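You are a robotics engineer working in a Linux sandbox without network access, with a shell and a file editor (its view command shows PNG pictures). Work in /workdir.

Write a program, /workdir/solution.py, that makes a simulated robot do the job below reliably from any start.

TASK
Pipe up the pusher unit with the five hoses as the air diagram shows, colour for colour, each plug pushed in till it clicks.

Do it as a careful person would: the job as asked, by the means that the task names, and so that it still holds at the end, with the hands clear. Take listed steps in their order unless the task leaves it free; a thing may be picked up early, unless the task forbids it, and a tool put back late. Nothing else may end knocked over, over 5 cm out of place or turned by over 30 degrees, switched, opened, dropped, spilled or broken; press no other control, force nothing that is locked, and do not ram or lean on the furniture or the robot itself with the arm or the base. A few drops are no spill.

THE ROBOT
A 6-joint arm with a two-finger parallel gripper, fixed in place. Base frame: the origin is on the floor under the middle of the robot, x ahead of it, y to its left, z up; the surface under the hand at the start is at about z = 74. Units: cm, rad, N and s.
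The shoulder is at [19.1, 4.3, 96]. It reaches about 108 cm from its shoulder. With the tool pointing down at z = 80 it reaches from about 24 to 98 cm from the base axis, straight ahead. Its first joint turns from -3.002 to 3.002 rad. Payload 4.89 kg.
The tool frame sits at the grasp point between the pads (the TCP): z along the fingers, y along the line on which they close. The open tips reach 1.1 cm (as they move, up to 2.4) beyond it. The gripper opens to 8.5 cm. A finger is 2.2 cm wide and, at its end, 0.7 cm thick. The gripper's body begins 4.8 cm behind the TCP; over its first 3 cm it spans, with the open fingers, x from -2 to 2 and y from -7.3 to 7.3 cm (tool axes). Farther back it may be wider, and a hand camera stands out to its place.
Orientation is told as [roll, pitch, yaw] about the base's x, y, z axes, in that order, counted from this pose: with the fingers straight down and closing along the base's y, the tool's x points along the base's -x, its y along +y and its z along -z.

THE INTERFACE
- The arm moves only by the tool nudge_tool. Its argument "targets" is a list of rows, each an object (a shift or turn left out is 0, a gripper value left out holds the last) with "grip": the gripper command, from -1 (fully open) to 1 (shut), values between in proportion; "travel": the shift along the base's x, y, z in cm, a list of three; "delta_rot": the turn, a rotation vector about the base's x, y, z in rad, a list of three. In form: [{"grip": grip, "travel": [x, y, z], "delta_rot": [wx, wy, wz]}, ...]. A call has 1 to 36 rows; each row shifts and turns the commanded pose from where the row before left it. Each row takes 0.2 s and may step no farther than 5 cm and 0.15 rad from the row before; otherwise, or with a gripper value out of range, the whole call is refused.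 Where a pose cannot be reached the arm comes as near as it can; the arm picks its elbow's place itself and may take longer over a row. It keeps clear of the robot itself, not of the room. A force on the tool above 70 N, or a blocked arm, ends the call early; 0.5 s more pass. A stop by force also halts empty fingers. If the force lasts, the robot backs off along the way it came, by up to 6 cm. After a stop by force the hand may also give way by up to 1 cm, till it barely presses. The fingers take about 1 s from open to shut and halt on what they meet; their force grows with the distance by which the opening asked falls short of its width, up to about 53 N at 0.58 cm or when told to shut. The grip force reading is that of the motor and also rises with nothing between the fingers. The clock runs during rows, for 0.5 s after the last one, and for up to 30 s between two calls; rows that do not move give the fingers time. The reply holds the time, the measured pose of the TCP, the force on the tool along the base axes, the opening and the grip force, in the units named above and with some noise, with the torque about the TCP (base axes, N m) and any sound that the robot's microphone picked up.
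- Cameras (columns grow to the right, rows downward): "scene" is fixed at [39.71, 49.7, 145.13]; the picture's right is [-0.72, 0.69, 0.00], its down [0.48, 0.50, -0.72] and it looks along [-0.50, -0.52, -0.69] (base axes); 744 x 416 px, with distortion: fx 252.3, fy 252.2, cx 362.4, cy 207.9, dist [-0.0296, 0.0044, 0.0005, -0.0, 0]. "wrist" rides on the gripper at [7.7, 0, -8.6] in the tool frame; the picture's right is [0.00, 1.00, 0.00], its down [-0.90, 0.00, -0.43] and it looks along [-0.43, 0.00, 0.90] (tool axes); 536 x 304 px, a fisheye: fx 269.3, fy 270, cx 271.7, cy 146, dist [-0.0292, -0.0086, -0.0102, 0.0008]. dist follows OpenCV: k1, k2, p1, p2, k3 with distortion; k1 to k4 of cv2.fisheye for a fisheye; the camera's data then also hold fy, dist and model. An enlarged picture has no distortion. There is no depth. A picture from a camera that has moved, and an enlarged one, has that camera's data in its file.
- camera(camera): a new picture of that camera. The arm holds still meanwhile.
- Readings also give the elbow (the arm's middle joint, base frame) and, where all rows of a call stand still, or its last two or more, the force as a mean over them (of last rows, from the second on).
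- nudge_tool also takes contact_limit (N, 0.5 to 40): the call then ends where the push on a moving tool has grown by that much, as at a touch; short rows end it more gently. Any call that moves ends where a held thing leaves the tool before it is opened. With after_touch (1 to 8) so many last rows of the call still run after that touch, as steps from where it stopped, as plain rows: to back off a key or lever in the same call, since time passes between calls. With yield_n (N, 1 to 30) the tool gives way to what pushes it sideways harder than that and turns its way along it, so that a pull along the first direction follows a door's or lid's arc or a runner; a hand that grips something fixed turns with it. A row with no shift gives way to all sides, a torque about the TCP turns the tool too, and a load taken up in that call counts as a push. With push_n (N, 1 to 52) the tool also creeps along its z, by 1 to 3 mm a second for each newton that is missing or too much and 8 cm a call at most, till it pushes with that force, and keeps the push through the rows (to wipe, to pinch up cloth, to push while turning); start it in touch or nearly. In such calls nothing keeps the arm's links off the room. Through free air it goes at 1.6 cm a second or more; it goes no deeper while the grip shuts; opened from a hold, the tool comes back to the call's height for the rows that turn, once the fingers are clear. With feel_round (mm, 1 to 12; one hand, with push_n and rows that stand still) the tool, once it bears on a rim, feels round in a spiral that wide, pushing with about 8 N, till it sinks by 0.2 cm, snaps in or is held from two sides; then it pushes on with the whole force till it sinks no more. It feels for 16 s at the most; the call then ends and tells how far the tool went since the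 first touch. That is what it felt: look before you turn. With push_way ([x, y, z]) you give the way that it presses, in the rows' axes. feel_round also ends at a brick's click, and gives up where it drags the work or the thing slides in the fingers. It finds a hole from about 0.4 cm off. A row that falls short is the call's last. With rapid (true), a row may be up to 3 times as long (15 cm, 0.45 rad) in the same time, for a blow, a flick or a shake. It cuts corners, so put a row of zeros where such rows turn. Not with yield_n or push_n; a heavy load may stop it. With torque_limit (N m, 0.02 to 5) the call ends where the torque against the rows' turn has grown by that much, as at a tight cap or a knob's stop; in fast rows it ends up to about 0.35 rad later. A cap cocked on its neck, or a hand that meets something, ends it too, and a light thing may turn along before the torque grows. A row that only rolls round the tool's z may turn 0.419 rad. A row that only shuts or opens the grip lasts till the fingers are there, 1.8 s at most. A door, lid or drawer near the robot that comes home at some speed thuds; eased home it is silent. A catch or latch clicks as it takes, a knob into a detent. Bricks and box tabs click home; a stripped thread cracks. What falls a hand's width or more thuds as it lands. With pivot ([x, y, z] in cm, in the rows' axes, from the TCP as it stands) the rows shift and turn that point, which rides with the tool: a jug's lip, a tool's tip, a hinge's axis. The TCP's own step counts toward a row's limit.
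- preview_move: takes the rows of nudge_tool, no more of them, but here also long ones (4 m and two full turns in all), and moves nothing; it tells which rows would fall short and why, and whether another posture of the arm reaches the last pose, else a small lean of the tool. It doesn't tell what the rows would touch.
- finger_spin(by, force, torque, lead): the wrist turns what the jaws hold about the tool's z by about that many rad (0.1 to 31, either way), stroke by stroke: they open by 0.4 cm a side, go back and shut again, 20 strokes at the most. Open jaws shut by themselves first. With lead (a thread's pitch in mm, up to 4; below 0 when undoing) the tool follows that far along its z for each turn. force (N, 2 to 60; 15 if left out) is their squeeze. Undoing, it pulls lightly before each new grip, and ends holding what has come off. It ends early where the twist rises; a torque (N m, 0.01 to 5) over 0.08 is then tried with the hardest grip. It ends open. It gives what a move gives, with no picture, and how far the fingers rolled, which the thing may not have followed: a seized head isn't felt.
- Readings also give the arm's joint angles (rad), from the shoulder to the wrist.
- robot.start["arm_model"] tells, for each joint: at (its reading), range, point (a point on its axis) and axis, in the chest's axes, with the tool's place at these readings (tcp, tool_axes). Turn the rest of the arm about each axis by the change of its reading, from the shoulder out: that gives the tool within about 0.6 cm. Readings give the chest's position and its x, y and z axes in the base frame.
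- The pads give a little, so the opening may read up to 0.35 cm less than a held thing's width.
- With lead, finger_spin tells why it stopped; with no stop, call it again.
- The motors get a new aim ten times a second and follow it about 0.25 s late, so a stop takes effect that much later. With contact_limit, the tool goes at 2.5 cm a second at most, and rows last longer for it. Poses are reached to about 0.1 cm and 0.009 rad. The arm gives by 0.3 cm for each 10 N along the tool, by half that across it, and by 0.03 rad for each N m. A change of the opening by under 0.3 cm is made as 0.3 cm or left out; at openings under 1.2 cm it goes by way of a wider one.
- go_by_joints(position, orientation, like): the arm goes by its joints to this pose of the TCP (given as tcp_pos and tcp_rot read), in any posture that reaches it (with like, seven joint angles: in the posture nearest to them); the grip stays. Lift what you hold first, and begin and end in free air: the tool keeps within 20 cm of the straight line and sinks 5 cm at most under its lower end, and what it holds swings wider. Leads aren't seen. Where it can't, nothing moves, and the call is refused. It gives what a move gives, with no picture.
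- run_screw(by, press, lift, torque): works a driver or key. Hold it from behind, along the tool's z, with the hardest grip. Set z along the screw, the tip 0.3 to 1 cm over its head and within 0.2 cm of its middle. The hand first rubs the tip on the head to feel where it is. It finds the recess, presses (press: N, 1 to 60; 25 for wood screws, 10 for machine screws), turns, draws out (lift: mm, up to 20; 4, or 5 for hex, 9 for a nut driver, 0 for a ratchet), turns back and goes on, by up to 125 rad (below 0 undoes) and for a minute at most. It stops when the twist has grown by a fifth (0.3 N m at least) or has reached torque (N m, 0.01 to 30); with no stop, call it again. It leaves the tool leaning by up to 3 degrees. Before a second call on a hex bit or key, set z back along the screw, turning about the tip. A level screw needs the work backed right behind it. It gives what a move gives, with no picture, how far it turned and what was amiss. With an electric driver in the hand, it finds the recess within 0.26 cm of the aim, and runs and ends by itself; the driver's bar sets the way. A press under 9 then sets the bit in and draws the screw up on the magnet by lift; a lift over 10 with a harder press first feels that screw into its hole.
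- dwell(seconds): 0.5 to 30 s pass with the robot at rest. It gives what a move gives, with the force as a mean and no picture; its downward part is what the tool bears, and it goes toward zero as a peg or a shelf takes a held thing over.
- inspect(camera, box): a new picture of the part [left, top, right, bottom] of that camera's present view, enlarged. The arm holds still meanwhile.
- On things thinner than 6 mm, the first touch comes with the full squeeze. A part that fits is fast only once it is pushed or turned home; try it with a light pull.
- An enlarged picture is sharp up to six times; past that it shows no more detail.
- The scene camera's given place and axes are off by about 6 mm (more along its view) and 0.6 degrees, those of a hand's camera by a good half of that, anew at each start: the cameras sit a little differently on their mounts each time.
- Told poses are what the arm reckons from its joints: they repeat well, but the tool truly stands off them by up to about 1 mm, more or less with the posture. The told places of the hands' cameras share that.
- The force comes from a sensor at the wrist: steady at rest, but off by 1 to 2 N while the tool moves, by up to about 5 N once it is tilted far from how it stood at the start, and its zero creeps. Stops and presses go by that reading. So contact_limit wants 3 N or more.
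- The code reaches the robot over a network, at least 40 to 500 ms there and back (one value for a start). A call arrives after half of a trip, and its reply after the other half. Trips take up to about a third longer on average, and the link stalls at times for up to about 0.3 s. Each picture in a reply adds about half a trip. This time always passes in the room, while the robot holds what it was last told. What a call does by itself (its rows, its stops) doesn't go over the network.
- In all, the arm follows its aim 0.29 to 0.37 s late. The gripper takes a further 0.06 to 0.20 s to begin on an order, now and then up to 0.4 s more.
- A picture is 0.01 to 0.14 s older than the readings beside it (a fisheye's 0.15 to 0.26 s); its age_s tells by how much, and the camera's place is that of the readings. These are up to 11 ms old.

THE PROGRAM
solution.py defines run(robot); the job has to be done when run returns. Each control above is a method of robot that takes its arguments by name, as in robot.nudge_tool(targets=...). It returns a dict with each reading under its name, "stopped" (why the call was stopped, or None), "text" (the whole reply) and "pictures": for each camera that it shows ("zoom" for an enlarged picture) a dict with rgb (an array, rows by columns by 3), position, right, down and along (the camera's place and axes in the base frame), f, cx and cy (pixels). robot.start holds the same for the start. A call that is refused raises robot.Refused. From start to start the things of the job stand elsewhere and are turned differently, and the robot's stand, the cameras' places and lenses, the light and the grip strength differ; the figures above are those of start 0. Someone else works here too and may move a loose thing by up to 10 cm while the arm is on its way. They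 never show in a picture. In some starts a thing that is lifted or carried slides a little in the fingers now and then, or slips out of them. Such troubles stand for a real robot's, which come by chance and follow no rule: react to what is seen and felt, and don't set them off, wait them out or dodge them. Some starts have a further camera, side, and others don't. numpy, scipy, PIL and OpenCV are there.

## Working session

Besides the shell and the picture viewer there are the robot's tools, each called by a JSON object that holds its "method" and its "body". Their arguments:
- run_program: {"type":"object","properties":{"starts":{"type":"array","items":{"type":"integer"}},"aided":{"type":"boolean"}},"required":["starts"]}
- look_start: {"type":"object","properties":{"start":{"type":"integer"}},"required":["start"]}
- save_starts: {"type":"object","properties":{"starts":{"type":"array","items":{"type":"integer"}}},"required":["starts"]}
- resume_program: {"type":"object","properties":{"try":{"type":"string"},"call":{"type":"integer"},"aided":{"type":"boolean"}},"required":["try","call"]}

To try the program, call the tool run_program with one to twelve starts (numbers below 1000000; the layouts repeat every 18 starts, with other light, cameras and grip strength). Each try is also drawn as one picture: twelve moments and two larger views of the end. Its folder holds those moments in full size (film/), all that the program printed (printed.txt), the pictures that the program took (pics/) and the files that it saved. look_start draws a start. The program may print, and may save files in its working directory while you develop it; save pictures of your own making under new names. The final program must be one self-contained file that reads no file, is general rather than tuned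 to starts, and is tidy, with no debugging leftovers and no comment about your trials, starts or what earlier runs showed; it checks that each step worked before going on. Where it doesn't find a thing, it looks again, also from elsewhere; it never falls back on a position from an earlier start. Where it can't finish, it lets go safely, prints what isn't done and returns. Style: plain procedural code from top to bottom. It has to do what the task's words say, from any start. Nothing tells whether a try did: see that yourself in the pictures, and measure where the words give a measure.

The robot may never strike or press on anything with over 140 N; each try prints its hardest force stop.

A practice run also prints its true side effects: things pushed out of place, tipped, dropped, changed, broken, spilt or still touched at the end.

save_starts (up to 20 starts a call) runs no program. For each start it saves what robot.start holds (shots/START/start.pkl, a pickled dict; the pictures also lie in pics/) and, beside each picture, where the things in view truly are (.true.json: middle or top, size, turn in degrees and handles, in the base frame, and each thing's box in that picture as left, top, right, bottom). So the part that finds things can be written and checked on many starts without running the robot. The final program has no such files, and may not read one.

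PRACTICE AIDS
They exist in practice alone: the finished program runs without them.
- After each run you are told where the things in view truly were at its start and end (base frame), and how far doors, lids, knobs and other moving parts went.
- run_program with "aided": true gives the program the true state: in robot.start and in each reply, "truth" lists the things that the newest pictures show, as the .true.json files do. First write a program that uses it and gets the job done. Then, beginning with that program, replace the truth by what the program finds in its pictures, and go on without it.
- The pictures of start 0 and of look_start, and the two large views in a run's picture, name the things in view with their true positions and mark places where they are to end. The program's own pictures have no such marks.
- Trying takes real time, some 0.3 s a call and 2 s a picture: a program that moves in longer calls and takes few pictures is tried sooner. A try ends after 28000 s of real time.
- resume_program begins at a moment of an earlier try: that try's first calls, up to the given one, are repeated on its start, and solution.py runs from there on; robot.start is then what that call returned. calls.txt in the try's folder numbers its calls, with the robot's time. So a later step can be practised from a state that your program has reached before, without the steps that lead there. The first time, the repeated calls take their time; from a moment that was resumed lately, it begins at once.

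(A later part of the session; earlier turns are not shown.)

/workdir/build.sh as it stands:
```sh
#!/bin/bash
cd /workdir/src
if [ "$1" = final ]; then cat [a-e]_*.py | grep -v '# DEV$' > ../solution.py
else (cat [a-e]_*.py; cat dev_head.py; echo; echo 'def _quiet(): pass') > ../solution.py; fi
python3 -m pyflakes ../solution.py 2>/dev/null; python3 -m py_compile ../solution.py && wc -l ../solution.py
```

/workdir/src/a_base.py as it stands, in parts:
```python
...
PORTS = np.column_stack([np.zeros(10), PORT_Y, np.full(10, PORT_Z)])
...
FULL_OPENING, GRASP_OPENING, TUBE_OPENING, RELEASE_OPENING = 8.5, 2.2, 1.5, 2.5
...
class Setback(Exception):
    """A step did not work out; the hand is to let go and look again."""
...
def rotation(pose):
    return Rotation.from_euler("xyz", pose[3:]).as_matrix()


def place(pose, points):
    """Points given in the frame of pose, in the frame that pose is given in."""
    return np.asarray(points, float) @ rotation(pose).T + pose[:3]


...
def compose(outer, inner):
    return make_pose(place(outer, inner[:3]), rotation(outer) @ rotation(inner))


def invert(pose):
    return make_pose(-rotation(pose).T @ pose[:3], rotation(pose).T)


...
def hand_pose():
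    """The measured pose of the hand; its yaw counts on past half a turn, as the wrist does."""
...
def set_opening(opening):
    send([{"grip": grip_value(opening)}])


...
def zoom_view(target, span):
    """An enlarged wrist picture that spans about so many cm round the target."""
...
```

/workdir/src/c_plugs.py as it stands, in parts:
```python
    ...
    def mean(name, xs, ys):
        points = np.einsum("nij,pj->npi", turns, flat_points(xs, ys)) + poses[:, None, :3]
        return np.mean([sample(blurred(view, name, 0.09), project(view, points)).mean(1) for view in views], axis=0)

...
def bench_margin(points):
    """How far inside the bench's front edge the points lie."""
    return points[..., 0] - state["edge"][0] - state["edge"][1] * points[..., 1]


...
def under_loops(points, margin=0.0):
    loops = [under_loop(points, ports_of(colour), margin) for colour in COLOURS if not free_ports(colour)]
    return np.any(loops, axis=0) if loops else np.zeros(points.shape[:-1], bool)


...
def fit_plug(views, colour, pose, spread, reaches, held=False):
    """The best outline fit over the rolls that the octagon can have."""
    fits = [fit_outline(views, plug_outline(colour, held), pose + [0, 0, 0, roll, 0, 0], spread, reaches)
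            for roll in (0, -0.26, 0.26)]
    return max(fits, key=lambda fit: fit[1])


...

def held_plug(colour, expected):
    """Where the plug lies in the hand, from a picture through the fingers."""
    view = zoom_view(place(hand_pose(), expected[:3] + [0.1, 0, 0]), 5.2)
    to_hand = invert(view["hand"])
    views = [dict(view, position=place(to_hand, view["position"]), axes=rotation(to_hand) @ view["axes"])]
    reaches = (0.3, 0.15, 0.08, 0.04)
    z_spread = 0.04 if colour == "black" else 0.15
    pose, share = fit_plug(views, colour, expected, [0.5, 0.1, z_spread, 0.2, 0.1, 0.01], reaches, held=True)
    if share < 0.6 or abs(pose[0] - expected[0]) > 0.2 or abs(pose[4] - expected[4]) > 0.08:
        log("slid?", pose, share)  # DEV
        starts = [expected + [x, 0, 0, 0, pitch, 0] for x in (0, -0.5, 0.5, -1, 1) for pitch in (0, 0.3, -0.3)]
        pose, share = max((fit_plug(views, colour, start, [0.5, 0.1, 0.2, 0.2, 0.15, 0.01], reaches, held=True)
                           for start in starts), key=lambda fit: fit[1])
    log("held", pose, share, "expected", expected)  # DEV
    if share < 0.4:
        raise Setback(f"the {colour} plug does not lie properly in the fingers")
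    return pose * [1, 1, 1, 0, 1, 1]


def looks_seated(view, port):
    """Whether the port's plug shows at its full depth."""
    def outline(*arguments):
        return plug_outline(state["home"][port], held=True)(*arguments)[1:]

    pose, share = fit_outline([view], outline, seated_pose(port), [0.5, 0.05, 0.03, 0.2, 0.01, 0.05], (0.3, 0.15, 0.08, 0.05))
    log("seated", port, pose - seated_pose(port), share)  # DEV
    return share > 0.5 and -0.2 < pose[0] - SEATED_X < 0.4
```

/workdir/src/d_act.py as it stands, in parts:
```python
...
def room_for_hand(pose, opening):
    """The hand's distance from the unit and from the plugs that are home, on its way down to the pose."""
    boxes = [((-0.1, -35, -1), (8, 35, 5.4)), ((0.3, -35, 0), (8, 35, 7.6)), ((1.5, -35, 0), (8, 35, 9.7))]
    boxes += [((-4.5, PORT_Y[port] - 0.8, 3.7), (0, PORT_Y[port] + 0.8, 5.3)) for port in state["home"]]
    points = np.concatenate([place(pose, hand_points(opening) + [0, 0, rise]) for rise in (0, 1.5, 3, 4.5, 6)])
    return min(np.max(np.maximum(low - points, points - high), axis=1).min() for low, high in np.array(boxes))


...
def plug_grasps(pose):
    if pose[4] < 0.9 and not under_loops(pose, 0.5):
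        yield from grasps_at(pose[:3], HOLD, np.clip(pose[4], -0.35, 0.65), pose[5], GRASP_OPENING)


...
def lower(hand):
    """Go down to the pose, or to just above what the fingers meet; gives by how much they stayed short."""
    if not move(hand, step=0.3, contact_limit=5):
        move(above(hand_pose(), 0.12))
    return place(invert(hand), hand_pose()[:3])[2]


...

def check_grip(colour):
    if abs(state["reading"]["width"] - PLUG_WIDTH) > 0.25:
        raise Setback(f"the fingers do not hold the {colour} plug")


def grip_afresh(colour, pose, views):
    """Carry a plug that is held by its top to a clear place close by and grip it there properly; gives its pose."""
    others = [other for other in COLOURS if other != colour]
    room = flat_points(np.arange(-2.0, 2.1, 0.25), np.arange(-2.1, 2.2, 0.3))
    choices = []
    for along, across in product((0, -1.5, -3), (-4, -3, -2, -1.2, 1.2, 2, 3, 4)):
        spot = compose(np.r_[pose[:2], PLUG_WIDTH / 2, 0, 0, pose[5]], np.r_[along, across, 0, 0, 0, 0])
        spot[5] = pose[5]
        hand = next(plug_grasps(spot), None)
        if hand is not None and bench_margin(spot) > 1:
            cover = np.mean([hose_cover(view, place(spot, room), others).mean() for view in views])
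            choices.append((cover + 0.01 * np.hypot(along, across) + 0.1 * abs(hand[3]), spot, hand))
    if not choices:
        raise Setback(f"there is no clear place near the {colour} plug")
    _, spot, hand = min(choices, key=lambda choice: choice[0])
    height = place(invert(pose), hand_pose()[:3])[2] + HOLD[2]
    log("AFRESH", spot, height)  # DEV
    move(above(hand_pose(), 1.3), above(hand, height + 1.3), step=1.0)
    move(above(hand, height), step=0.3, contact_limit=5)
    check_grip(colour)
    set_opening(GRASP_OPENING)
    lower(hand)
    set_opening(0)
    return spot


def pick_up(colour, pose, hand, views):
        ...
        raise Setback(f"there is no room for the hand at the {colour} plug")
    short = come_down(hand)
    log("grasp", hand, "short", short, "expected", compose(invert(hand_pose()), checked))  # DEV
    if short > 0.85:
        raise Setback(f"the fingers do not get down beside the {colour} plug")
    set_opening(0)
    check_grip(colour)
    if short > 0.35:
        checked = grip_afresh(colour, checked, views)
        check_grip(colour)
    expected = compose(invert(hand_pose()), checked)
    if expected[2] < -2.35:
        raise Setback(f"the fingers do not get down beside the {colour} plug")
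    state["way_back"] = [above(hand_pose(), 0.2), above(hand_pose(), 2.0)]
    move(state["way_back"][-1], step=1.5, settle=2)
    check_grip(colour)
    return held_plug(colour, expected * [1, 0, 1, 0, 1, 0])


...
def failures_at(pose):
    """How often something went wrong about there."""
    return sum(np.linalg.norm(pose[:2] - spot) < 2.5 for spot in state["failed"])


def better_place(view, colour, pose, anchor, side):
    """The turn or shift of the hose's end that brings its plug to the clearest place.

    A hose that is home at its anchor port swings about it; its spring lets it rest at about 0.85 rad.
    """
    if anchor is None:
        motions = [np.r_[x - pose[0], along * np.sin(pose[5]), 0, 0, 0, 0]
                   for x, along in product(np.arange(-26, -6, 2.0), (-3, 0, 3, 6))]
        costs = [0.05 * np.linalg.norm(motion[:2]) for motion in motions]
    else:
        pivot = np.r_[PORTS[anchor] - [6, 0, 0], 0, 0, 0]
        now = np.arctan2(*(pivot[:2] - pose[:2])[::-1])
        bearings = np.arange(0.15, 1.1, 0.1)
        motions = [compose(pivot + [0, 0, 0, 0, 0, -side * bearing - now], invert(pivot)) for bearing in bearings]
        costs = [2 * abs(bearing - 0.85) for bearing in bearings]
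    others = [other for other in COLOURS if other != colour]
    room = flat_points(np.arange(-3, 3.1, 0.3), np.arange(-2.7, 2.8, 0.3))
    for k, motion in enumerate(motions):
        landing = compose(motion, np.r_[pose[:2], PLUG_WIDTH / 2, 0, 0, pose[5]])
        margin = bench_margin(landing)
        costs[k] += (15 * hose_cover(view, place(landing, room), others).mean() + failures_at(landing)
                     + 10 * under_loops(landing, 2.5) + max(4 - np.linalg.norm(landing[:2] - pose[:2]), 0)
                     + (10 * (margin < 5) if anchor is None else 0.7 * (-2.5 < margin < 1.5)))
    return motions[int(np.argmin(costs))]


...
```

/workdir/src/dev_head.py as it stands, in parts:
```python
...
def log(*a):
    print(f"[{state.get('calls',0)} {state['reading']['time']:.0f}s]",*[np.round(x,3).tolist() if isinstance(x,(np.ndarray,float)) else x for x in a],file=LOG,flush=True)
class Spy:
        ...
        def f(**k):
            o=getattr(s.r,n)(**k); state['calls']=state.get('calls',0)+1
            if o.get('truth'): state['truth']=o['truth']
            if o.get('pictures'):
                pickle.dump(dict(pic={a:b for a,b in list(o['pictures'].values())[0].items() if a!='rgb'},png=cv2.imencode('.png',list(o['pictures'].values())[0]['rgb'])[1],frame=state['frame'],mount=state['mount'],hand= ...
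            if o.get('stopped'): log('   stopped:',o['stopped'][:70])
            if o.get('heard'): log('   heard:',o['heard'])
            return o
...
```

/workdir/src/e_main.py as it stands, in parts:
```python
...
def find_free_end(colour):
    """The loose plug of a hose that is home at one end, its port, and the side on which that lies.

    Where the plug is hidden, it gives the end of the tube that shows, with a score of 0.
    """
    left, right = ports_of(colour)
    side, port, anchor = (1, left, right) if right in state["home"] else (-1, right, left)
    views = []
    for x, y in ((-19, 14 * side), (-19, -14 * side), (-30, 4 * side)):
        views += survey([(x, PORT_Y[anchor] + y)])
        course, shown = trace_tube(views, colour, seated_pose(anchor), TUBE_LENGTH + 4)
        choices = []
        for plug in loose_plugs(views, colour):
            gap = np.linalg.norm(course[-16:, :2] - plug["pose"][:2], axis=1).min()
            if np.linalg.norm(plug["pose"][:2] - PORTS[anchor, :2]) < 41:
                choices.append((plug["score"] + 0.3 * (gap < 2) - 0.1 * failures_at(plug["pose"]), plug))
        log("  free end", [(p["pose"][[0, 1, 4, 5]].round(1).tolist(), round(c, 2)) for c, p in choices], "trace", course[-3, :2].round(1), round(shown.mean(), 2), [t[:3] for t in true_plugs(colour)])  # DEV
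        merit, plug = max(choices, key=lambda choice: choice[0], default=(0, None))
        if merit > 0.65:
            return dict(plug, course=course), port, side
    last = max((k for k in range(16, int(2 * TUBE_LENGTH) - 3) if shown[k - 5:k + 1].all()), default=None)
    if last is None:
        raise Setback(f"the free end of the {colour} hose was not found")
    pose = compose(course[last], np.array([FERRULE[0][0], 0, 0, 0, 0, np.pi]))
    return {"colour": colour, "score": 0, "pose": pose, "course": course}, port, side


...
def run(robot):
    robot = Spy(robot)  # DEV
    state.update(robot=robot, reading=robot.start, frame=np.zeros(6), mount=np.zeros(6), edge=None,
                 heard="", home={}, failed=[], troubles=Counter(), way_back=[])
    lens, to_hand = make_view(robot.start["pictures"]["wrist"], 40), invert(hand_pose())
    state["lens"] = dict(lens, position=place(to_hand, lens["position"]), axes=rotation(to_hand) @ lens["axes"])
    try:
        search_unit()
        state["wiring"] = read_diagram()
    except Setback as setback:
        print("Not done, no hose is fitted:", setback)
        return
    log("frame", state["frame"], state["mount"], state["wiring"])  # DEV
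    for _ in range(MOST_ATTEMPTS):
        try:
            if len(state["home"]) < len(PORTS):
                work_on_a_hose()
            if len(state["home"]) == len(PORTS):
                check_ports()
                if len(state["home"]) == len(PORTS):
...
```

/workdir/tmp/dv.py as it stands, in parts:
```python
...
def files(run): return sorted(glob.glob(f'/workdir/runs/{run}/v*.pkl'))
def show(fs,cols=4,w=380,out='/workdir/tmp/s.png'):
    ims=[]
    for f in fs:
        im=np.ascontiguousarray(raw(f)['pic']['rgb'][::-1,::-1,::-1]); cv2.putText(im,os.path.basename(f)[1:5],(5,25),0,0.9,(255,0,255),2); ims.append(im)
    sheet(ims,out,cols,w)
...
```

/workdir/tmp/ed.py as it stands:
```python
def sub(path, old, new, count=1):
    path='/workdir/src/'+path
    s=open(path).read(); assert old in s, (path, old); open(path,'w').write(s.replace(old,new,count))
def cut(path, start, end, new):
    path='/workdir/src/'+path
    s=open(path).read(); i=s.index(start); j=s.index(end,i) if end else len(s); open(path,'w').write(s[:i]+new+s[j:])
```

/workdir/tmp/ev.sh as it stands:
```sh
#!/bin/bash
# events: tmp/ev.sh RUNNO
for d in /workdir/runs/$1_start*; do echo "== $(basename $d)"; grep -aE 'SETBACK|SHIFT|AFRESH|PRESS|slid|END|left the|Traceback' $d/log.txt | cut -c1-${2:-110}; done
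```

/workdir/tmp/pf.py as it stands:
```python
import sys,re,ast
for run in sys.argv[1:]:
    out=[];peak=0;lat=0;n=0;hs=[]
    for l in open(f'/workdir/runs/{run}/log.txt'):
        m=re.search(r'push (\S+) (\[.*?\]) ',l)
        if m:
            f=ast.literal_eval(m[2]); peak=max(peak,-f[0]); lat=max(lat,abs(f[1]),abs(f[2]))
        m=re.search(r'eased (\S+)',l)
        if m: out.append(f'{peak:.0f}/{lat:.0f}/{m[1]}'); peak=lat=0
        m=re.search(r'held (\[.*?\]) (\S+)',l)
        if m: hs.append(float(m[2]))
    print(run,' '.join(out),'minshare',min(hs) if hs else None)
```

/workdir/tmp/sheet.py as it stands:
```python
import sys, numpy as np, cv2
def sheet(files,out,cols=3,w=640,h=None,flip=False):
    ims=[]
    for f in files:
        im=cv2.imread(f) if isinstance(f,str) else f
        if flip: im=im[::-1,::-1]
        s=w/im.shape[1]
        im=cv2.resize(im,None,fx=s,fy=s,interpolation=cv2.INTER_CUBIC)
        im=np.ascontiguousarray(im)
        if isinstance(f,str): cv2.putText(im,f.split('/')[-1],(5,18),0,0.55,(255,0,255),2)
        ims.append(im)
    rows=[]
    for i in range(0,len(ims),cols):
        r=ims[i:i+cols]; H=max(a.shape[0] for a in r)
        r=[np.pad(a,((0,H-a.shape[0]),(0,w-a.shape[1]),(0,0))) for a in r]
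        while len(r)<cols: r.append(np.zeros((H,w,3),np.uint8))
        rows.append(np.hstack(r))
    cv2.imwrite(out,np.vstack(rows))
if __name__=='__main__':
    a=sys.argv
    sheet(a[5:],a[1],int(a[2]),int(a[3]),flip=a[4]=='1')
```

View /workdir/tmp/s.png

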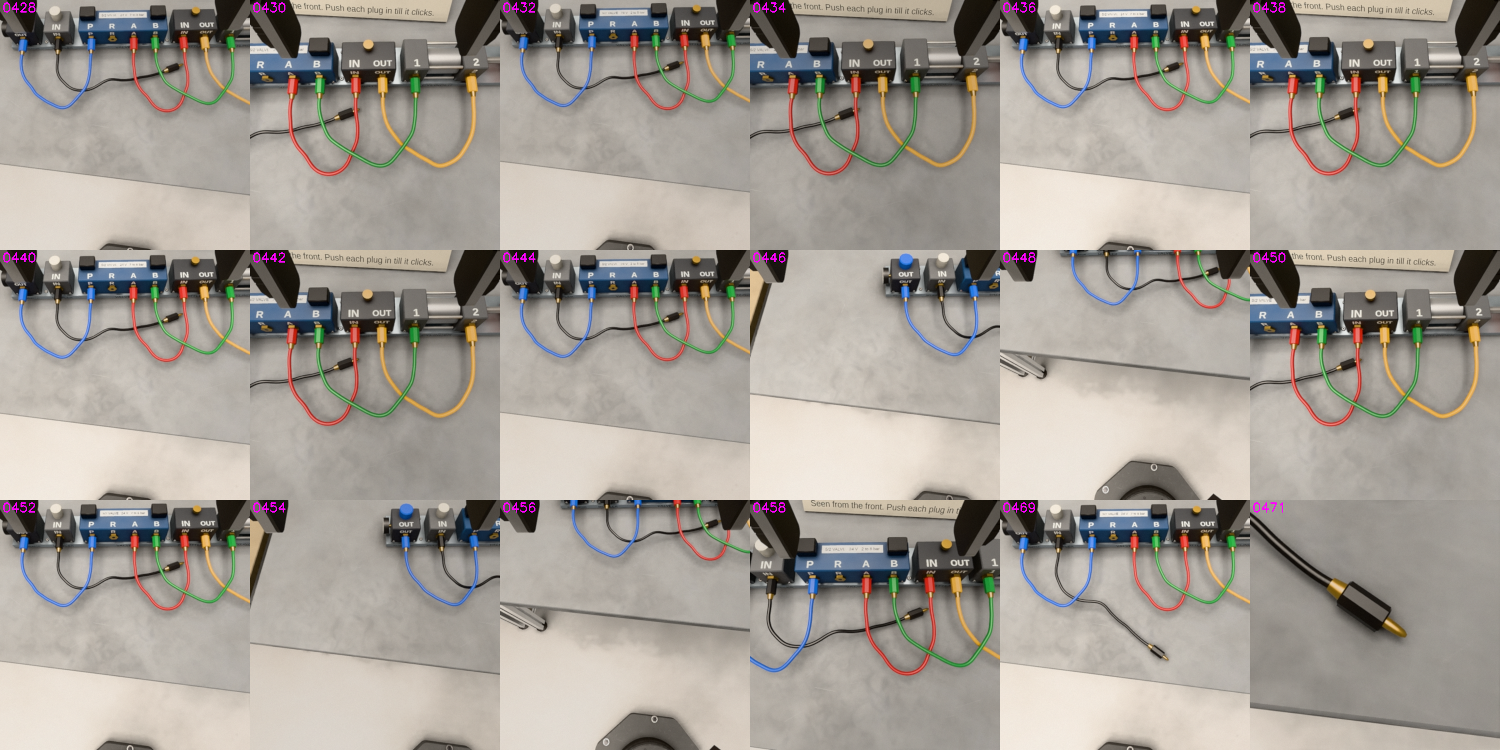

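```bash
cd /workdir/tmp && cat > e1.py <<'EOF'
from ed import *
sub('d_act.py','''    if pose[4] < 0.9 and not under_loops(pose, 0.5):''','''    if pose[4] < 0.75 and not under_loops(pose, 0.5):''')
sub('d_act.py','''    check_grip(colour)
    set_opening(GRASP_OPENING)
    lower(hand)
    set_opening(0)
    return spot
''','''    check_grip(colour)
    for _ in range(3):  # the hose's spring may slide the plug along the fingers as they open
        set_opening(GRASP_OPENING)
        lower(hand)
        set_opening(0)
        check_grip(colour)
        expected = expected_hold(spot)
        slid = held_plug(colour, expected)[0] - expected[0]
        slide = np.r_[slid * rotation(hand)[:, 0], 0, 0, 0]
        spot, hand = spot + slide, hand + slide
        if abs(slid) < 0.25:
            return spot
        if room_for_hand(hand, GRASP_OPENING) < 0.1:
            break
    raise Setback(f"the {colour} plug does not stay between the fingers")
''')
sub('d_act.py','''def grip_afresh(''','''def expected_hold(pose):
    """Where a plug that lay at this pose is in the hand once the fingers have shut on it."""
    return compose(invert(hand_pose()), pose) * [1, 0, 1, 0, 1, 0]


def grip_afresh(''')
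sub('d_act.py','''        checked = grip_afresh(colour, checked, views)
        check_grip(colour)
    expected = compose(invert(hand_pose()), checked)
''','''        checked = grip_afresh(colour, checked, views)
    expected = expected_hold(checked)
''')
sub('d_act.py','''    return held_plug(colour, expected * [1, 0, 1, 0, 1, 0])''','''    return held_plug(colour, expected)''')
sub('d_act.py','''        bearings = np.arange(0.15, 1.1, 0.1)''','''        bearings = np.arange(0.15, 1.2, 0.1)''')
sub('d_act.py','''        margin = bench_margin(landing)
''','''        margin = bench_margin(landing) + min(pose[2], 0) / 2  # a drooping end reaches farther once it is lifted
''')
sub('d_act.py','''(10 * (margin < 5) if anchor is None else 0.7 * (-2.5 < margin < 1.5)))''','''(10 * (margin < 5) if anchor is None else 0.25 * max(4 - margin, 0)))''')
cut('c_plugs.py','def held_plug(','def looks_seated(','''def view_through_fingers(point, span):
    """An enlarged picture round a point of the hand, with its camera in the hand's frame."""
    view = zoom_view(place(hand_pose(), point), span)
    to_hand = invert(view["hand"])
    return dict(view, position=place(to_hand, view["position"]), axes=rotation(to_hand) @ view["axes"])


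def held_plug(colour, expected):
    """Where the plug lies in the hand; if it is not where expected, a wider picture is searched."""
    views = [view_through_fingers(expected[:3] + [0.1, 0, 0], 5.2)]
    reaches = (0.3, 0.15, 0.08, 0.04)
    z_spread = 0.04 if colour == "black" else 0.15
    pose, share = fit_plug(views, colour, expected, [0.5, 0.1, z_spread, 0.2, 0.1, 0.01], reaches, held=True)
    if share < 0.6 or abs(pose[0] - expected[0]) > 0.2 or abs(pose[4] - expected[4]) > 0.08:
        log("slid?", pose, share)  # DEV
        views = [view_through_fingers(expected[:3] + [0.1, 0, 0], 7.2)]
        starts = [expected + [x, 0, 0, 0, pitch, 0] for x in (0, -0.5, 0.5, -1, 1, 1.5) for pitch in (0, 0.3, -0.3)]
        pose, share = max((fit_plug(views, colour, start, [0.5, 0.1, 0.2, 0.2, 0.15, 0.01], reaches, held=True)
                           for start in starts), key=lambda fit: fit[1])
    log("held", pose, share, "expected", expected)  # DEV
    if share < 0.4:
        raise Setback(f"the {colour} plug does not lie properly in the fingers")
    return pose * [1, 1, 1, 0, 1, 1]


''')
sub('e_main.py','''            gap = np.linalg.norm(course[-16:, :2] - plug["pose"][:2], axis=1).min()
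            if np.linalg.norm(plug["pose"][:2] - PORTS[anchor, :2]) < 41:
                choices.append((plug["score"] + 0.3 * (gap < 2) - 0.1 * failures_at(plug["pose"]), plug))
''','''            pose = plug["pose"]
            gaps = np.linalg.norm(course[-16:, :2] - pose[:2], axis=1)
            if gaps.min() < 2 and np.cos(pose[5] - course[gaps.argmin() - 16, 5]) > 0:  # seen back to front
                pose[4:] = -pose[4], pose[5] + np.pi
            if np.linalg.norm(pose[:2] - PORTS[anchor, :2]) < 41:
                choices.append((plug["score"] + 0.3 * (gaps.min() < 2) - 0.1 * failures_at(pose), plug))
''')
sub('e_main.py','''        except Setback as setback:
            log("SETBACK", setback)  # DEV
''','''        except (Setback, robot.Refused) as setback:
            log("SETBACK", setback)  # DEV
''')
EOF
python3 e1.py && cd .. && ./build.sh && grep -aE 'free end' runs/012_start9/log.txt | tail -12 | cut -c1-250
```

```text
1320 ../solution.py
[338 470s]   free end [([-23.0, 8.3, 0.1, -2.0], np.float64(1.22))] trace [-22.9, 7.3] 0.93 [[-1.07, 29.68, 4.46], [-22.96, 8.3, 0.76]]
[428 591s]   free end [([-5.4, -2.4, -0.2, 2.1], np.float64(1.0)), ([-2.1, -9.0, -0.2, -2.6], np.float64(0.44))] trace [-4.8, -3.2] 0.87 [[-1.09, 22.2, 4.46], [-5.17, -2.59, 0.76]]
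[432 598s]   free end [([-5.4, -2.4, -0.2, 2.0], np.float64(0.89)), ([-1.8, -8.8, -0.4, -2.6], np.float64(0.44))] trace [-4.9, -3.1] 0.87 [[-1.09, 22.2, 4.46], [-5.17, -2.59, 0.76]]
[436 605s]   free end [([-5.4, -2.4, -0.1, 2.0], np.float64(0.78)), ([-2.2, -9.0, -0.2, -2.6], np.float64(0.42))] trace [-4.8, -3.2] 0.87 [[-1.09, 22.2, 4.46], [-5.17, -2.59, 0.76]]
[440 612s]   free end [([-5.4, -2.4, -0.1, 2.0], np.float64(0.7)), ([-2.3, -9.0, -0.2, -2.6], np.float64(0.44))] trace [-4.8, -3.2] 0.87 [[-1.09, 22.2, 4.46], [-5.17, -2.59, 0.76]]
[444 619s]   free end [([-5.4, -2.4, -0.1, 2.0], np.float64(0.58)), ([-2.2, -8.9, -0.3, -2.6], np.float64(0.42))] trace [-4.8, -3.1] 0.87 [[-1.09, 22.2, 4.46], [-5.17, -2.59, 0.76]]
[446 622s]   free end [([-5.4, -2.4, -0.1, 2.0], np.float64(0.58)), ([-2.2, -8.9, -0.3, -2.6], np.float64(0.42))] trace [-4.7, -3.3] 0.88 [[-1.09, 22.2, 4.46], [-5.17, -2.59, 0.76]]
[448 626s]   free end [([-5.4, -2.5, -0.3, 2.1], np.float64(0.71)), ([-4.4, -6.7, 0.4, -1.0], np.float64(0.49)), ([-3.6, 42.4, 0.1, 0.7], np.float64(0.47))] trace [-5.2, -3.6] 0.94 [[-1.09, 22.2, 4.46], [-5.17, -2.59, 0.76]]
[452 634s]   free end [([-5.4, -2.4, -0.1, 2.0], np.float64(0.49)), ([-1.8, -8.7, -0.4, -2.6], np.float64(0.44))] trace [-4.9, -3.1] 0.87 [[-1.09, 22.2, 4.46], [-5.17, -2.59, 0.76]]
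[454 637s]   free end [([-5.4, -2.4, -0.1, 2.0], np.float64(0.49)), ([-1.8, -8.7, -0.4, -2.6], np.float64(0.44))] trace [-4.7, -3.3] 0.9 [[-1.09, 22.2, 4.46], [-5.17, -2.59, 0.76]]
[456 641s]   free end [([-5.4, -2.4, -0.1, 2.0], np.float64(0.49)), ([-1.8, -8.7, -0.4, -2.6], np.float64(0.44)), ([-3.8, 39.9, 0.4, 0.1], np.float64(0.42))] trace [-4.8, -3.3] 0.94 [[-1.09, 22.2, 4.46], [-5.17, -2.59, 0.76]]
[469 667s]   free end [([-23.4, 1.9, 0.3, -2.2], np.float64(1.21)), ([-2.3, -9.0, -0.3, -2.6], np.float64(0.43))] trace [-24.0, 1.7] 0.9 [[-1.09, 22.2, 4.46], [-23.34, 1.93, 0.66]]
```

{"method": "run_program", "body": {"starts": [13,14,15,16,17,18,20], "aided": true}}

```text
start 13: the program ran to its end; ended at 703 s after 519 calls; force stops 0; side effects: none; picture: runs/013_start13/film.png
truly, at the start (base frame, cm): blue hose middle [78.5, -25.0, 74.4]; blue hose plug middle [86.3, -10.3, 74.7], turned -25.0 degrees; blue hose plug middle [69.3, -39.1, 74.7], turned -37.0 degrees; black hose middle [69.1, -23.4, 74.4]; black hose plug middle [79.4, -10.3, 74.7], turned -38.0 degrees; black hose plug middle [58.9, -36.7, 74.7], turned -38.0 degrees; red hose middle [70.7, -42.9, 74.4]; red hose plug middle [81.8, -30.4, 74.7], turned -40.0 degrees; red hose plug middle [59.3, -55.2, 74.7], turned -43.0 degrees; green hose middle [43.9, -37.9, 74.4]; green hose plug middle [55.5, -25.8, 74.7], turned -44.0 degrees; green hose plug middle [32.4, -50.0, 74.7], turned -44.0 degrees; yellow hose middle [37.3, -52.0, 74.4]; yellow hose plug middle [52.0, -43.9, 74.7], turned -61.0 degrees; yellow hose plug middle [22.8, -60.3, 74.7], turned -61.0 degrees
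truly, at the end (base frame, cm): blue hose middle [76.0, -32.3, 77.4]; blue hose plug middle [87.4, -33.4, 78.5], turned -135.0 degrees; blue hose plug middle [76.7, -43.2, 78.5], turned 45.0 degrees; black hose middle [71.4, -36.2, 77.7]; black hose plug middle [81.9, -38.5, 78.5], turned -137.0 degrees; black hose plug middle [73.4, -46.3, 78.5], turned 45.0 degrees; red hose middle [59.9, -46.6, 77.4]; red hose plug middle [70.1, -49.3, 78.5], turned -136.0 degrees; red hose plug middle [62.3, -56.4, 78.5], turned 45.0 degrees; green hose middle [55.0, -51.8, 78.0]; green hose plug middle [66.8, -52.3, 78.5], turned -139.0 degrees; green hose plug middle [55.0, -63.1, 78.5], turned 43.0 degrees; yellow hose middle [47.5, -58.5, 77.5]; yellow hose plug middle [59.0, -59.4, 78.5], turned -134.0 degrees; yellow hose plug middle [48.0, -69.5, 78.5], turned 45.0 degrees; pusher unit middle [68.8, -57.1, 78.8], turned -138.0 degrees
All five hoses are plugged in.

start 14: the program ran to its end; ended at 660 s after 495 calls; force stops 0; side effects: none; picture: runs/013_start14/film.png
truly, at the start (base frame, cm): blue hose middle [56.3, -28.7, 74.4]; blue hose plug middle [67.4, -16.1, 74.7], turned -41.0 degrees; blue hose plug middle [45.3, -41.3, 74.7], turned -41.0 degrees; black hose middle [51.8, -11.7, 74.4]; black hose plug middle [61.7, 1.8, 74.7], turned -36.0 degrees; black hose plug middle [41.9, -25.2, 74.7], turned -36.0 degrees; red hose middle [47.1, -35.5, 74.4]; red hose plug middle [57.3, -22.3, 74.7], turned -38.0 degrees; red hose plug middle [36.9, -48.8, 74.7], turned -37.0 degrees; green hose middle [19.9, -45.3, 74.4]; green hose plug middle [31.5, -33.2, 74.7], turned -44.0 degrees; green hose plug middle [8.4, -57.5, 74.7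], turned -44.0 degrees; yellow hose middle [26.1, -54.0, 74.4]; yellow hose plug middle [34.4, -39.5, 74.7], turned -29.0 degrees; yellow hose plug middle [17.9, -68.7, 74.7], turned -30.0 degrees; pusher unit middle [54.9, -48.4, 78.8], turned -141.0 degrees
truly, at the end (base frame, cm): blue hose middle [63.4, -24.1, 77.4]; blue hose plug middle [74.7, -25.7, 78.5], turned -138.0 degrees; blue hose plug middle [63.6, -35.0, 78.5], turned 44.0 degrees; black hose middle [58.6, -27.7, 77.7]; black hose plug middle [69.0, -30.6, 78.5], turned -139.0 degrees; black hose plug middle [60.1, -37.9, 78.5], turned 43.0 degrees; red hose middle [46.6, -37.5, 77.4]; red hose plug middle [56.6, -40.7, 78.5], turned -139.0 degrees; red hose plug middle [48.5, -47.4, 78.5], turned 43.0 degrees; green hose middle [41.4, -42.4, 77.9]; green hose plug middle [53.1, -43.6, 78.5], turned -139.0 degrees; green hose plug middle [40.8, -53.7, 78.5], turned 40.0 degrees; yellow hose middle [33.6, -48.7, 77.5]; yellow hose plug middle [45.0, -50.3, 78.5], turned -137.0 degrees; yellow hose plug middle [33.5, -59.8, 78.5], turned 42.0 degrees; pusher unit middle [54.9, -48.4, 78.8], turned -141.0 degrees
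All five hoses are plugged in.

start 15: the program ran to its end; ended at 743 s after 488 calls; force stops 0; side effects: none; picture: runs/013_start15/film.png
truly, at the start (base frame, cm): blue hose middle [45.4, -28.2, 74.4]; blue hose plug middle [55.9, -15.3, 74.7], turned -36.0 degrees; blue hose plug middle [33.7, -40.2, 74.7], turned -47.0 degrees; black hose middle [53.8, -24.6, 74.4]; black hose plug middle [63.7, -11.0, 74.7], turned -35.0 degrees; black hose plug middle [44.2, -38.3, 74.7], turned -35.0 degrees; red hose middle [48.4, -46.6, 74.4]; red hose plug middle [60.9, -35.4, 74.7], turned -48.0 degrees; red hose plug middle [35.9, -57.8, 74.7], turned -48.0 degrees; green hose middle [20.5, -59.5, 74.4]; green hose plug middle [32.7, -48.1, 74.7], turned -47.0 degrees; green hose plug middle [8.4, -71.1, 74.7], turned -47.0 degrees; yellow hose middle [24.3, -64.2, 74.4]; yellow hose plug middle [35.4, -51.6, 74.7], turned -41.0 degrees; yellow hose plug middle [13.3, -76.8, 74.7], turned -41.0 degrees
truly, at the end (base frame, cm): blue hose middle [59.7, -31.6, 77.4]; blue hose plug middle [71.1, -32.8, 78.5], turned -135.0 degrees; blue hose plug middle [60.3, -42.5, 78.5], turned 45.0 degrees; black hose middle [55.0, -35.4, 77.7]; black hose plug middle [65.5, -37.8, 78.5], turned -137.0 degrees; black hose plug middle [57.0, -45.5, 78.5], turned 45.0 degrees; red hose middle [43.5, -45.7, 77.5]; red hose plug middle [53.6, -48.5, 78.5], turned -136.0 degrees; red hose plug middle [45.8, -55.6, 78.5], turned 45.0 degrees; green hose middle [38.5, -50.9, 77.9]; green hose plug middle [50.3, -51.5, 78.5], turned -136.0 degrees; green hose plug middle [38.4, -62.2, 78.5], turned 43.0 degrees; yellow hose middle [31.0, -57.5,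 77.5]; yellow hose plug middle [42.5, -58.6, 78.5], turned -135.0 degrees; yellow hose plug middle [31.3, -68.5, 78.5], turned 44.0 degrees; pusher unit middle [52.3, -56.3, 78.8], turned -138.0 degrees
All five hoses are plugged in.

start 16: the program ran to its end; ended at 844 s after 568 calls; force stops 0; side effects: none; picture: runs/013_start16/film.png
truly, at the start (base frame, cm): blue hose middle [70.8, -26.3, 74.4]; blue hose plug middle [84.6, -16.8, 74.7], turned -55.0 degrees; blue hose plug middle [57.1, -35.8, 74.7], turned -55.0 degrees; black hose middle [74.6, -16.6, 74.4]; black hose plug middle [88.2, -6.9, 74.7], turned -54.0 degrees; black hose plug middle [61.1, -26.5, 74.7], turned -54.0 degrees; red hose middle [53.1, -45.8, 74.4]; red hose plug middle [65.8, -34.9, 74.7], turned -49.0 degrees; red hose plug middle [40.4, -56.8, 74.7], turned -49.0 degrees; green hose middle [37.0, -45.5, 74.4]; green hose plug middle [47.7, -32.6, 74.7], turned -39.0 degrees; yellow hose middle [38.9, -53.8, 74.4]; yellow hose plug middle [51.9, -43.2, 74.7], turned -50.0 degrees; yellow hose plug middle [26.0, -64.6, 74.7], turned -50.0 degrees
truly, at the end (base frame, cm): blue hose middle [75.8, -25.9, 77.4]; blue hose plug middle [87.1, -27.5, 78.5], turned -137.0 degrees; blue hose plug middle [76.1, -36.8, 78.5], turned 46.0 degrees; black hose middle [70.9, -29.5, 77.7]; black hose plug middle [81.4, -32.2, 78.5], turned -138.0 degrees; black hose plug middle [72.6, -39.7, 78.5], turned 43.0 degrees; red hose middle [59.2, -39.6, 77.3]; red hose plug middle [69.2, -42.6, 78.5], turned -138.0 degrees; red hose plug middle [61.2, -49.4, 78.5], turned 45.0 degrees; green hose middle [54.1, -44.6, 77.7]; green hose plug middle [65.8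, -45.6, 78.5], turned -137.0 degrees; green hose plug middle [53.6, -55.9, 78.5], turned 42.0 degrees; yellow hose middle [46.2, -50.9, 78.0]; yellow hose plug middle [57.7, -52.3, 78.5], turned -138.0 degrees; yellow hose plug middle [46.3, -62.0, 78.5], turned 36.0 degrees; pusher unit middle [67.6, -50.4, 78.8], turned -140.0 degrees
All five hoses are plugged in.

start 17: the program ran to its end; ended at 691 s after 515 calls; force stops 0; side effects: none; picture: runs/013_start17/film.png
truly, at the start (base frame, cm): blue hose middle [58.7, -37.6, 74.4]; blue hose plug middle [72.2, -27.6, 74.7], turned -53.0 degrees; blue hose plug middle [44.8, -47.0, 74.7], turned -58.0 degrees; black hose middle [52.9, -22.5, 74.4]; black hose plug middle [62.1, -8.5, 74.7], turned -33.0 degrees; black hose plug middle [43.7, -36.5, 74.7], turned -33.0 degrees; red hose middle [45.9, -51.4, 74.4]; red hose plug middle [61.0, -44.3, 74.7], turned -70.0 degrees; red hose plug middle [32.5, -61.2, 74.7], turned -48.0 degrees; green hose middle [22.2, -47.1, 74.4]; green hose plug middle [33.9, -35.1, 74.7], turned -44.0 degrees; green hose plug middle [10.5, -59.1, 74.7], turned -44.0 degrees; yellow hose middle [26.9, -53.9, 74.4]; yellow hose plug middle [39.1, -42.4, 74.7], turned -46.0 degrees; yellow hose plug middle [14.9, -65.5, 74.7], turned -46.0 degrees
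truly, at the end (base frame, cm): blue hose middle [62.4, -32.5, 77.4]; blue hose plug middle [73.8, -32.8, 78.5], turned -131.0 degrees; blue hose plug middle [63.9, -43.3, 78.5], turned 49.0 degrees; black hose middle [58.1, -36.6, 77.7]; black hose plug middle [68.7, -38.2, 78.5], turned -133.0 degrees; black hose plug middle [60.7, -46.6, 78.5], turned 51.0 degrees; red hose middle [47.3, -47.8, 77.5]; red hose plug middle [57.6, -49.8, 78.5], turned -132.0 degrees; red hose plug middle [50.3, -57.4, 78.5], turned 49.0 degrees; green hose middle [42.7, -53.2, 78.0]; green hose plug middle [54.5, -53.1, 78.5], turned -132.0 degrees; green hose plug middle [43.3, -64.6, 78.6], turned 40.0 degrees; yellow hose middle [35.6, -60.4, 77.6]; yellow hose plug middle [47.2, -60.6, 78.5], turned -131.0 degrees; yellow hose plug middle [36.8, -71.4, 78.5], turned 48.0 degrees; pusher unit middle [56.8, -57.7, 78.8], turned -134.0 degrees
All five hoses are plugged in.

start 18: the program ran to its end; ended at 1011 s after 561 calls; force stops 0; side effects: none; picture: runs/013_start18/film.png
truly, at the start (base frame, cm): blue hose middle [71.0, -16.7, 74.4]; blue hose plug middle [83.7, -5.7, 74.7], turned -49.0 degrees; blue hose plug middle [58.4, -27.7, 74.7], turned -49.0 degrees; black hose middle [64.4, -12.1, 74.4]; black hose plug middle [75.1, 0.8, 74.7], turned -39.0 degrees; black hose plug middle [53.8, -25.1, 74.7], turned -39.0 degrees; red hose middle [61.7, -37.1, 74.5]; red hose plug middle [73.5, -25.2, 74.7], turned -49.0 degrees; red hose plug middle [51.5, -50.3, 74.8], turned -41.0 degrees; green hose middle [36.0, -42.7, 74.4]; green hose plug middle [46.7, -29.8, 74.7], turned -39.0 degrees; green hose plug middle [25.4, -55.7,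 74.7], turned -39.0 degrees; yellow hose middle [50.4, -48.5, 74.4]; yellow hose plug middle [64.0, -38.8, 74.7], turned -52.0 degrees; yellow hose plug middle [36.1, -57.3, 74.7], turned -61.0 degrees
truly, at the end (base frame, cm): blue hose middle [71.1, -20.1, 77.5]; blue hose plug middle [82.5, -20.7, 78.5], turned -132.0 degrees; blue hose plug middle [72.3, -31.0, 78.5], turned 48.0 degrees; black hose middle [66.7, -24.2, 77.7]; black hose plug middle [77.3, -26.0, 78.5], turned -134.0 degrees; black hose plug middle [69.2, -34.2, 78.5], turned 47.0 degrees; red hose middle [55.8, -35.0, 77.5]; red hose plug middle [66.0, -37.3, 78.5], turned -135.0 degrees; red hose plug middle [58.5, -44.8, 78.5], turned -137.0 degrees; green hose middle [51.1, -40.6, 77.9]; green hose plug middle [62.8, -40.6, 78.5], turned -133.0 degrees; green hose plug middle [51.6, -51.9, 78.5], turned 46.0 degrees; yellow hose middle [43.8, -47.7, 77.4]; yellow hose plug middle [55.4, -48.0, 78.4], turned -133.0 degrees; yellow hose plug middle [44.9, -58.7, 78.5], turned 48.0 degrees; pusher unit middle [65.1, -45.2, 78.8], turned -135.0 degrees
All five hoses are plugged in.

start 20: the program ran to its end; ended at 863 s after 493 calls; force stops 0; side effects: none; picture: runs/013_start20/film.png
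truly, at the start (base frame, cm): blue hose middle [70.4, -30.7, 74.4]; blue hose plug middle [77.9, -15.7, 74.7], turned -26.0 degrees; blue hose plug middle [63.0, -45.7, 74.7], turned -27.0 degrees; black hose middle [55.2, -24.2, 74.4]; black hose plug middle [67.1, -12.5, 74.7], turned -45.0 degrees; black hose plug middle [43.3, -36.1, 74.7], turned -45.0 degrees; red hose middle [51.4, -46.4, 74.6]; red hose plug middle [64.7, -37.0, 74.7], turned -45.0 degrees; red hose plug middle [35.5, -50.7, 74.7], turned 96.0 degrees; green hose middle [41.3, -56.5, 74.7]; green hose plug middle [48.2, -41.3, 74.8], turned -28.0 degrees; green hose plug middle [32.7, -70.8, 74.7], turned -35.0 degrees; yellow hose middle [36.0, -74.2, 74.4]; yellow hose plug middle [50.1, -65.0, 74.7], turned -57.0 degrees; yellow hose plug middle [22.1, -83.5, 74.7], turned -57.0 degrees
truly, at the end (base frame, cm): blue hose middle [72.2, -35.5, 77.5]; blue hose plug middle [83.7, -36.1, 78.5], turned -132.0 degrees; blue hose plug middle [73.5, -46.3, 78.5], turned 48.0 degrees; black hose middle [67.8, -39.7, 77.7]; black hose plug middle [78.5, -41.4, 78.5], turned -135.0 degrees; black hose plug middle [70.4, -49.7, 78.5], turned 49.0 degrees; red hose middle [56.9, -50.6, 77.9]; red hose plug middle [67.3, -52.8, 78.5], turned -135.0 degrees; red hose plug middle [59.8, -60.3, 78.5], turned -134.0 degrees; green hose middle [52.4, -56.2, 77.6]; green hose plug middle [64.1, -56.1, 78.5], turned -131.0 degrees; green hose plug middle [53.0, -67.5, 78.5], turned 47.0 degrees; yellow hose middle [45.2, -63.3, 77.3]; yellow hose plug middle [56.7, -63.6, 78.5], turned -130.0 degrees; yellow hose plug middle [46.3, -74.3, 78.5], turned 48.0 degrees; pusher unit middle [66.4, -60.7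, 78.8], turned -134.0 degrees
All five hoses are plugged in.
```

```bash
cd /workdir; tmp/ev.sh 013 150; python3 tmp/pf.py 013_start13 013_start14 013_start15 013_start16 013_start17 013_start18 013_start20 | cut -c1-220; grep -ah seated runs/013_*/log.txt | awk '{print $5,$NF}' | tr -d '[,' | python3 -c "
import sys,numpy as np
a=np.array([[float(x) for x in l.split()] for l in sys.stdin]); print(a.min(0),a.max(0),a.mean(0))"
```

```text
== 013_start13
[171 238s] AFRESH [-18.871, 37.532, 0.74, 0.0, 0.0, 1.863] 0.828
[172 238s]    stopped: stopped in row 3: the held thing left the tool; the commanded pose is 
[173 242s] SETBACK the fingers do not hold the blue plug
[183 258s] SHIFT blue [-19.739, 30.69, 2.55, 0.0, 0.0, -1.123] to [-23.618, 26.076, 3.0, 0.0, 0.0, -0.83]
[464 631s]    stopped: stopped in row 4: the held thing left the tool; the commanded pose is 
[464 633s] SETBACK the fingers do not hold the green plug
[487 668s] slid? [0.334, 0.047, -1.746, -0.058, -0.101, 0.003] 0.866
[519 703s] END 10 setbacks 3
== 013_start14
[82 121s] AFRESH [-7.154, 4.446, 0.74, 0.0, 0.0, -1.303] 0.539
[88 128s] slid? [0.146, 0.002, -1.881, 0.287, -0.022, 0.001] 0.985
[274 376s] AFRESH [-17.08, -32.175, 0.74, 0.0, 0.0, -1.597] 0.359
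[495 660s] END 10 setbacks 0
== 013_start15
[83 136s] AFRESH [-14.419, 19.861, 0.74, 0.0, 0.0, 1.654] 0.418
[96 154s] slid? [0.637, 0.106, -1.771, 0.256, -0.087, -0.001] 0.47
[360 555s] AFRESH [-11.873, -33.21, 0.74, 0.0, 0.0, -1.439] 0.314
[373 573s] slid? [0.621, 0.089, -1.763, -0.218, -0.072, -0.001] 0.976
[488 743s] END 10 setbacks 0
== 013_start16
[174 258s] AFRESH [-7.358, -18.241, 0.74, 0.0, 0.0, -1.255] 0.37
[180 267s] slid? [0.633, -0.069, -1.862, 0.239, 0.046, -0.003] 0.554
[183 270s] slid? [0.687, -0.068, -1.784, 0.012, 0.109, -0.001] 0.967
[266 388s] AFRESH [-14.239, -32.799, 0.74, 0.0, 0.0, -1.451] 0.478
[267 388s]    stopped: stopped in row 4: the held thing left the tool; the commanded pose is 
[268 392s] SETBACK the fingers do not hold the yellow plug
[278 408s] SHIFT yellow [-16.803, -26.245, 2.55, 0.0, 0.0, 1.618] to [-21.263, -22.514, 3.0, 0.0, 0.0, 1.333]
[297 446s] SETBACK there is no room for the hand at the yellow plug
[308 469s] SETBACK there is no room for the hand at the yellow plug
[458 690s] AFRESH [-19.261, -21.044, 0.74, 0.0, 0.0, -1.77] 0.144
[464 698s] slid? [0.189, -0.067, -1.769, 0.182, -0.006, 0.003] 0.984
[505 751s] SHIFT yellow [-25.579, -12.818, 2.55, 0.0, 0.0, 0.343] to [-17.976, -24.802, 3.0, 0.0, 0.0, 1.069]
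[568 844s] END 10 setbacks 5
== 013_start17
[82 116s] SETBACK the fingers do not get down beside the blue plug
[91 130s] SHIFT blue [-17.964, 12.991, 2.55, 0.0, 0.0, 1.583] to [-23.825, 19.473, 3.0, 0.0, 0.0, 1.154]
[203 288s] AFRESH [-19.007, 18.639, 0.74, 0.0, 0.0, 1.773] 0.382
[209 296s] slid? [0.292, 0.018, -1.818, 0.005, -0.002, -0.0] 0.046
[515 691s] END 10 setbacks 2
== 013_start18
[47 98s] slid? [0.367, 0.023, -1.841, -0.057, 0.011, 0.002] 0.364
[48 98s] SETBACK the blue plug has slid too far in the fingers
[112 225s] SETBACK the fingers do not get down beside the blue plug
[121 242s] SHIFT blue [-16.203, 11.725, 2.55, 0.0, 0.0, 1.616] to [-21.301, 15.805, 3.0, 0.0, 0.0, 1.299]
[232 445s] AFRESH [-6.077, 0.453, 0.74, 0.0, 0.0, 1.156] 0.552
[318 590s] SHIFT red [-13.395, -7.438, 2.55, 0.0, 0.0, 1.593] to [-18.161, -3.433, 3.0, 0.0, 0.0, 1.189]
[561 1010s] END 10 setbacks 4
== 013_start20
[83 157s] SETBACK the fingers do not hold the yellow plug
[493 862s] END 10 setbacks 1
013_start13 18/3/1.33 18/3/1.29 24/3/1.34 27/2/1.28 19/2/1.38 24/2/1.45 24/4/1.28 30/4/1.38 21/3/1.35 23/4/1.38 minshare 0.691
013_start14 18/3/1.22 24/3/1.34 19/3/1.34 26/4/1.30 26/4/1.30 25/3/1.32 21/3/1.31 23/4/1.32 18/4/1.35 26/4/1.39 minshare 0.648
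013_start15 19/3/1.30 24/3/1.35 19/3/1.33 35/4/1.32 17/3/1.37 32/4/1.42 26/4/1.27 18/3/1.33 19/3/1.28 25/2/1.33 minshare 0.618
013_start16 36/4/1.42 23/3/1.32 20/4/1.27 18/3/1.35 21/4/1.19 18/2/1.35 17/4/1.31 24/2/1.30 23/4/1.25 24/4/1.27 minshare 0.705
013_start17 25/4/1.21 22/3/1.28 26/3/1.26 22/4/1.28 23/3/1.32 28/4/1.34 24/4/1.36 21/2/1.35 28/4/1.28 22/3/1.33 minshare 0.745
013_start18 23/3/1.32 36/4/1.38 19/2/1.29 27/5/1.28 22/4/1.23 16/4/1.31 19/3/1.23 18/3/1.36 29/4/1.46 28/4/1.42 minshare 0.727
013_start20 25/3/1.34 29/4/1.32 31/4/1.32 24/4/1.42 21/4/1.21 22/2/1.34 23/3/1.23 27/3/1.35 29/3/1.39 19/3/1.45 minshare 0.673
[-0.125  0.814] [0.17 1.  ] [0.06725714 0.9524    ]
```

```bash
cd /workdir && grep -aE '^\[(3[0-9]|4[0-9]) ' runs/013_start18/log.txt | cut -c1-190; echo; grep -aE '^\[(7[4-9]|8[0-9]) ' runs/013_start20/log.txt | grep -v option | cut -c1-190; echo; grep -aE '^\[(20[3-9]|21[0-9]) ' runs/013_start17/log.txt | cut -c1-190 | head -8; echo;  grep -aE '^\[(28[0-9]|29[0-9]|30[0-9]) ' runs/013_start16/log.txt | grep -v option| cut -c1-190
python3 - <<'EOF'
import sys; sys.path.insert(0,'/workdir/tmp')
from dv import *
fs=[]
for run,lo,hi in (('013_start18',36,48),('013_start20',76,83),('013_start17',209,214)):
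    fs+=[f for f in files(run) if lo<=int(f[-8:-4])<=hi]
show(fs,5,300)
EOF
```

```text
[32 69s]   located [-13.219, 7.693, 0.797, 0.0, 0.115, -1.592] 0.851
[32 69s]   fitted [-13.26, 7.673, 0.68, -0.109, -0.027, -1.653] 1.0
[32 69s] close blue [-13.26, 7.67, 0.68, -0.11, -0.03, -1.65] clutter [0.0, 0.0] [0.0, 0.0] [[-10.77, 41.17, 0.68], [-13.25, 7.74, 0.68]]
[36 77s] third [-13.259, 7.658, 0.692, -0.132, -0.006, -1.649] 0.982 [0.8730000257492065] [0.8050000071525574]
[39 83s] grasp [-13.224, 8.107, 2.55, 0.0, 0.0, -1.649] short -0.042 expected [0.478, -0.02, -1.766, -0.132, -0.004, -0.002]
[42 87s] held [0.475, 0.059, -1.784, 0.021, -0.005, 0.003] 0.985 expected [0.471, -0.0, -1.776, -0.0, -0.004, -0.0]
[47 98s] slid? [0.367, 0.023, -1.841, -0.057, 0.011, 0.002] 0.364
[48 98s] held [0.456, -0.005, -1.965, -0.003, -0.315, -0.006] 1.0 expected [0.475, 0.059, -1.784, 0.0, -0.005, 0.003]
[48 98s] SETBACK the blue plug has slid too far in the fingers

[75 137s]   located [-11.436, -34.096, 0.737, 0.0, 0.224, -1.289] 0.846
[75 137s]   fitted [-11.529, -33.943, 1.026, -0.159, 0.004, -1.359] 0.939
[75 137s] close yellow [-11.53, -33.94, 1.03, -0.16, 0.0, -1.36] clutter [0.06, 0.08] [0.0, 0.0] [[-1.12, -8.74, 4.52], [-11.39, -33.87, 0.82]]
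[79 144s] third [-11.462, -33.929, 0.796, -0.246, -0.009, -1.355] 0.846 [0.8889999985694885] [0.7609999775886536]
[82 150s] grasp [-11.558, -33.49, 2.55, 0.0, 0.0, -1.355] short 0.016 expected [0.484, 0.032, -1.825, -0.246, -0.002, -0.002]
[83 157s] SETBACK the fingers do not hold the yellow plug
[85 159s]    heard: thud
[86 163s]   free end [([-27.4, -25.8, -0.1, -2.2], np.float64(1.25))] trace [-27.7, -26.7] 1.0 [[-1.12, -8.74, 4.52], [-27.35, -25.83, 0.72]]
[86 163s] NEXT yellow port 9 side -1 tries 0

[203 288s] AFRESH [-19.007, 18.639, 0.74, 0.0, 0.0, 1.773] 0.382
[209 296s] slid? [0.292, 0.018, -1.818, 0.005, -0.002, -0.0] 0.046
[210 296s] held [-0.326, -0.05, -1.819, -0.06, 0.004, 0.004] 1.0 expected [0.413, 0.0, -1.816, 0.0, 0.0, -0.0]
[214 302s] held [0.526, -0.007, -1.798, -0.028, 0.003, 0.004] 0.877 expected [0.428, -0.0, -1.846, -0.0, 0.0, 0.0]
[216 304s] held [0.557, -0.024, -1.836, 0.003, 0.002, 0.005] 0.923 expected [0.526, -0.0, -1.846, -0.0, 0.0, 0.0]

[283 420s]   short 0.071 width 0.55 16.3
[289 431s]   free end [([-27.1, -26.8, 0.6, -2.2], np.float64(1.28))] trace [-27.6, -27.6] 0.99 [[-1.06, -8.77, 4.39], [-26.92, -26.82, -0.91]]
[289 431s] NEXT yellow port 9 side -1 tries 0
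[293 437s]   located [-27.015, -26.911, -0.742, 0.0, 0.482, -2.211] 0.959
[293 437s]   fitted [-26.985, -26.861, -0.776, -0.036, 0.33, -2.237] 1.0
[293 437s] close yellow [-26.98, -26.86, -0.78, -0.04, 0.33, -2.24] clutter [0.0, 0.06] [0.0, 0.0] [[-1.06, -8.77, 4.39], [-26.92, -26.82, -0.91]]
[297 446s] third [-26.98, -26.859, -0.828, -0.029, 0.324, -2.238] 0.981 [0.9760000109672546] [0.953000009059906]
[297 446s] SETBACK there is no room for the hand at the yellow plug
[300 454s]   free end [([-27.0, -26.8, 0.6, -2.2], np.float64(1.18))] trace [-27.6, -27.6] 0.99 [[-1.06, -8.77, 4.39], [-26.92, -26.82, -0.91]]
[300 454s] NEXT yellow port 9 side -1 tries 1
[304 460s]   located [-26.98, -26.867, -0.719, 0.0, 0.492, -2.204] 0.961
[304 460s]   fitted [-26.977, -26.855, -0.805, -0.037, 0.33, -2.237] 1.0
[304 460s] close yellow [-26.98, -26.85, -0.81, -0.04, 0.33, -2.24] clutter [0.0, 0.06] [0.0, 0.0] [[-1.06, -8.77, 4.39], [-26.92, -26.82, -0.91]]
[308 469s] third [-26.981, -26.859, -0.826, -0.031, 0.323, -2.239] 0.981 [0.9779999852180481] [0.9580000042915344]
[308 469s] SETBACK there is no room for the hand at the yellow plug
```

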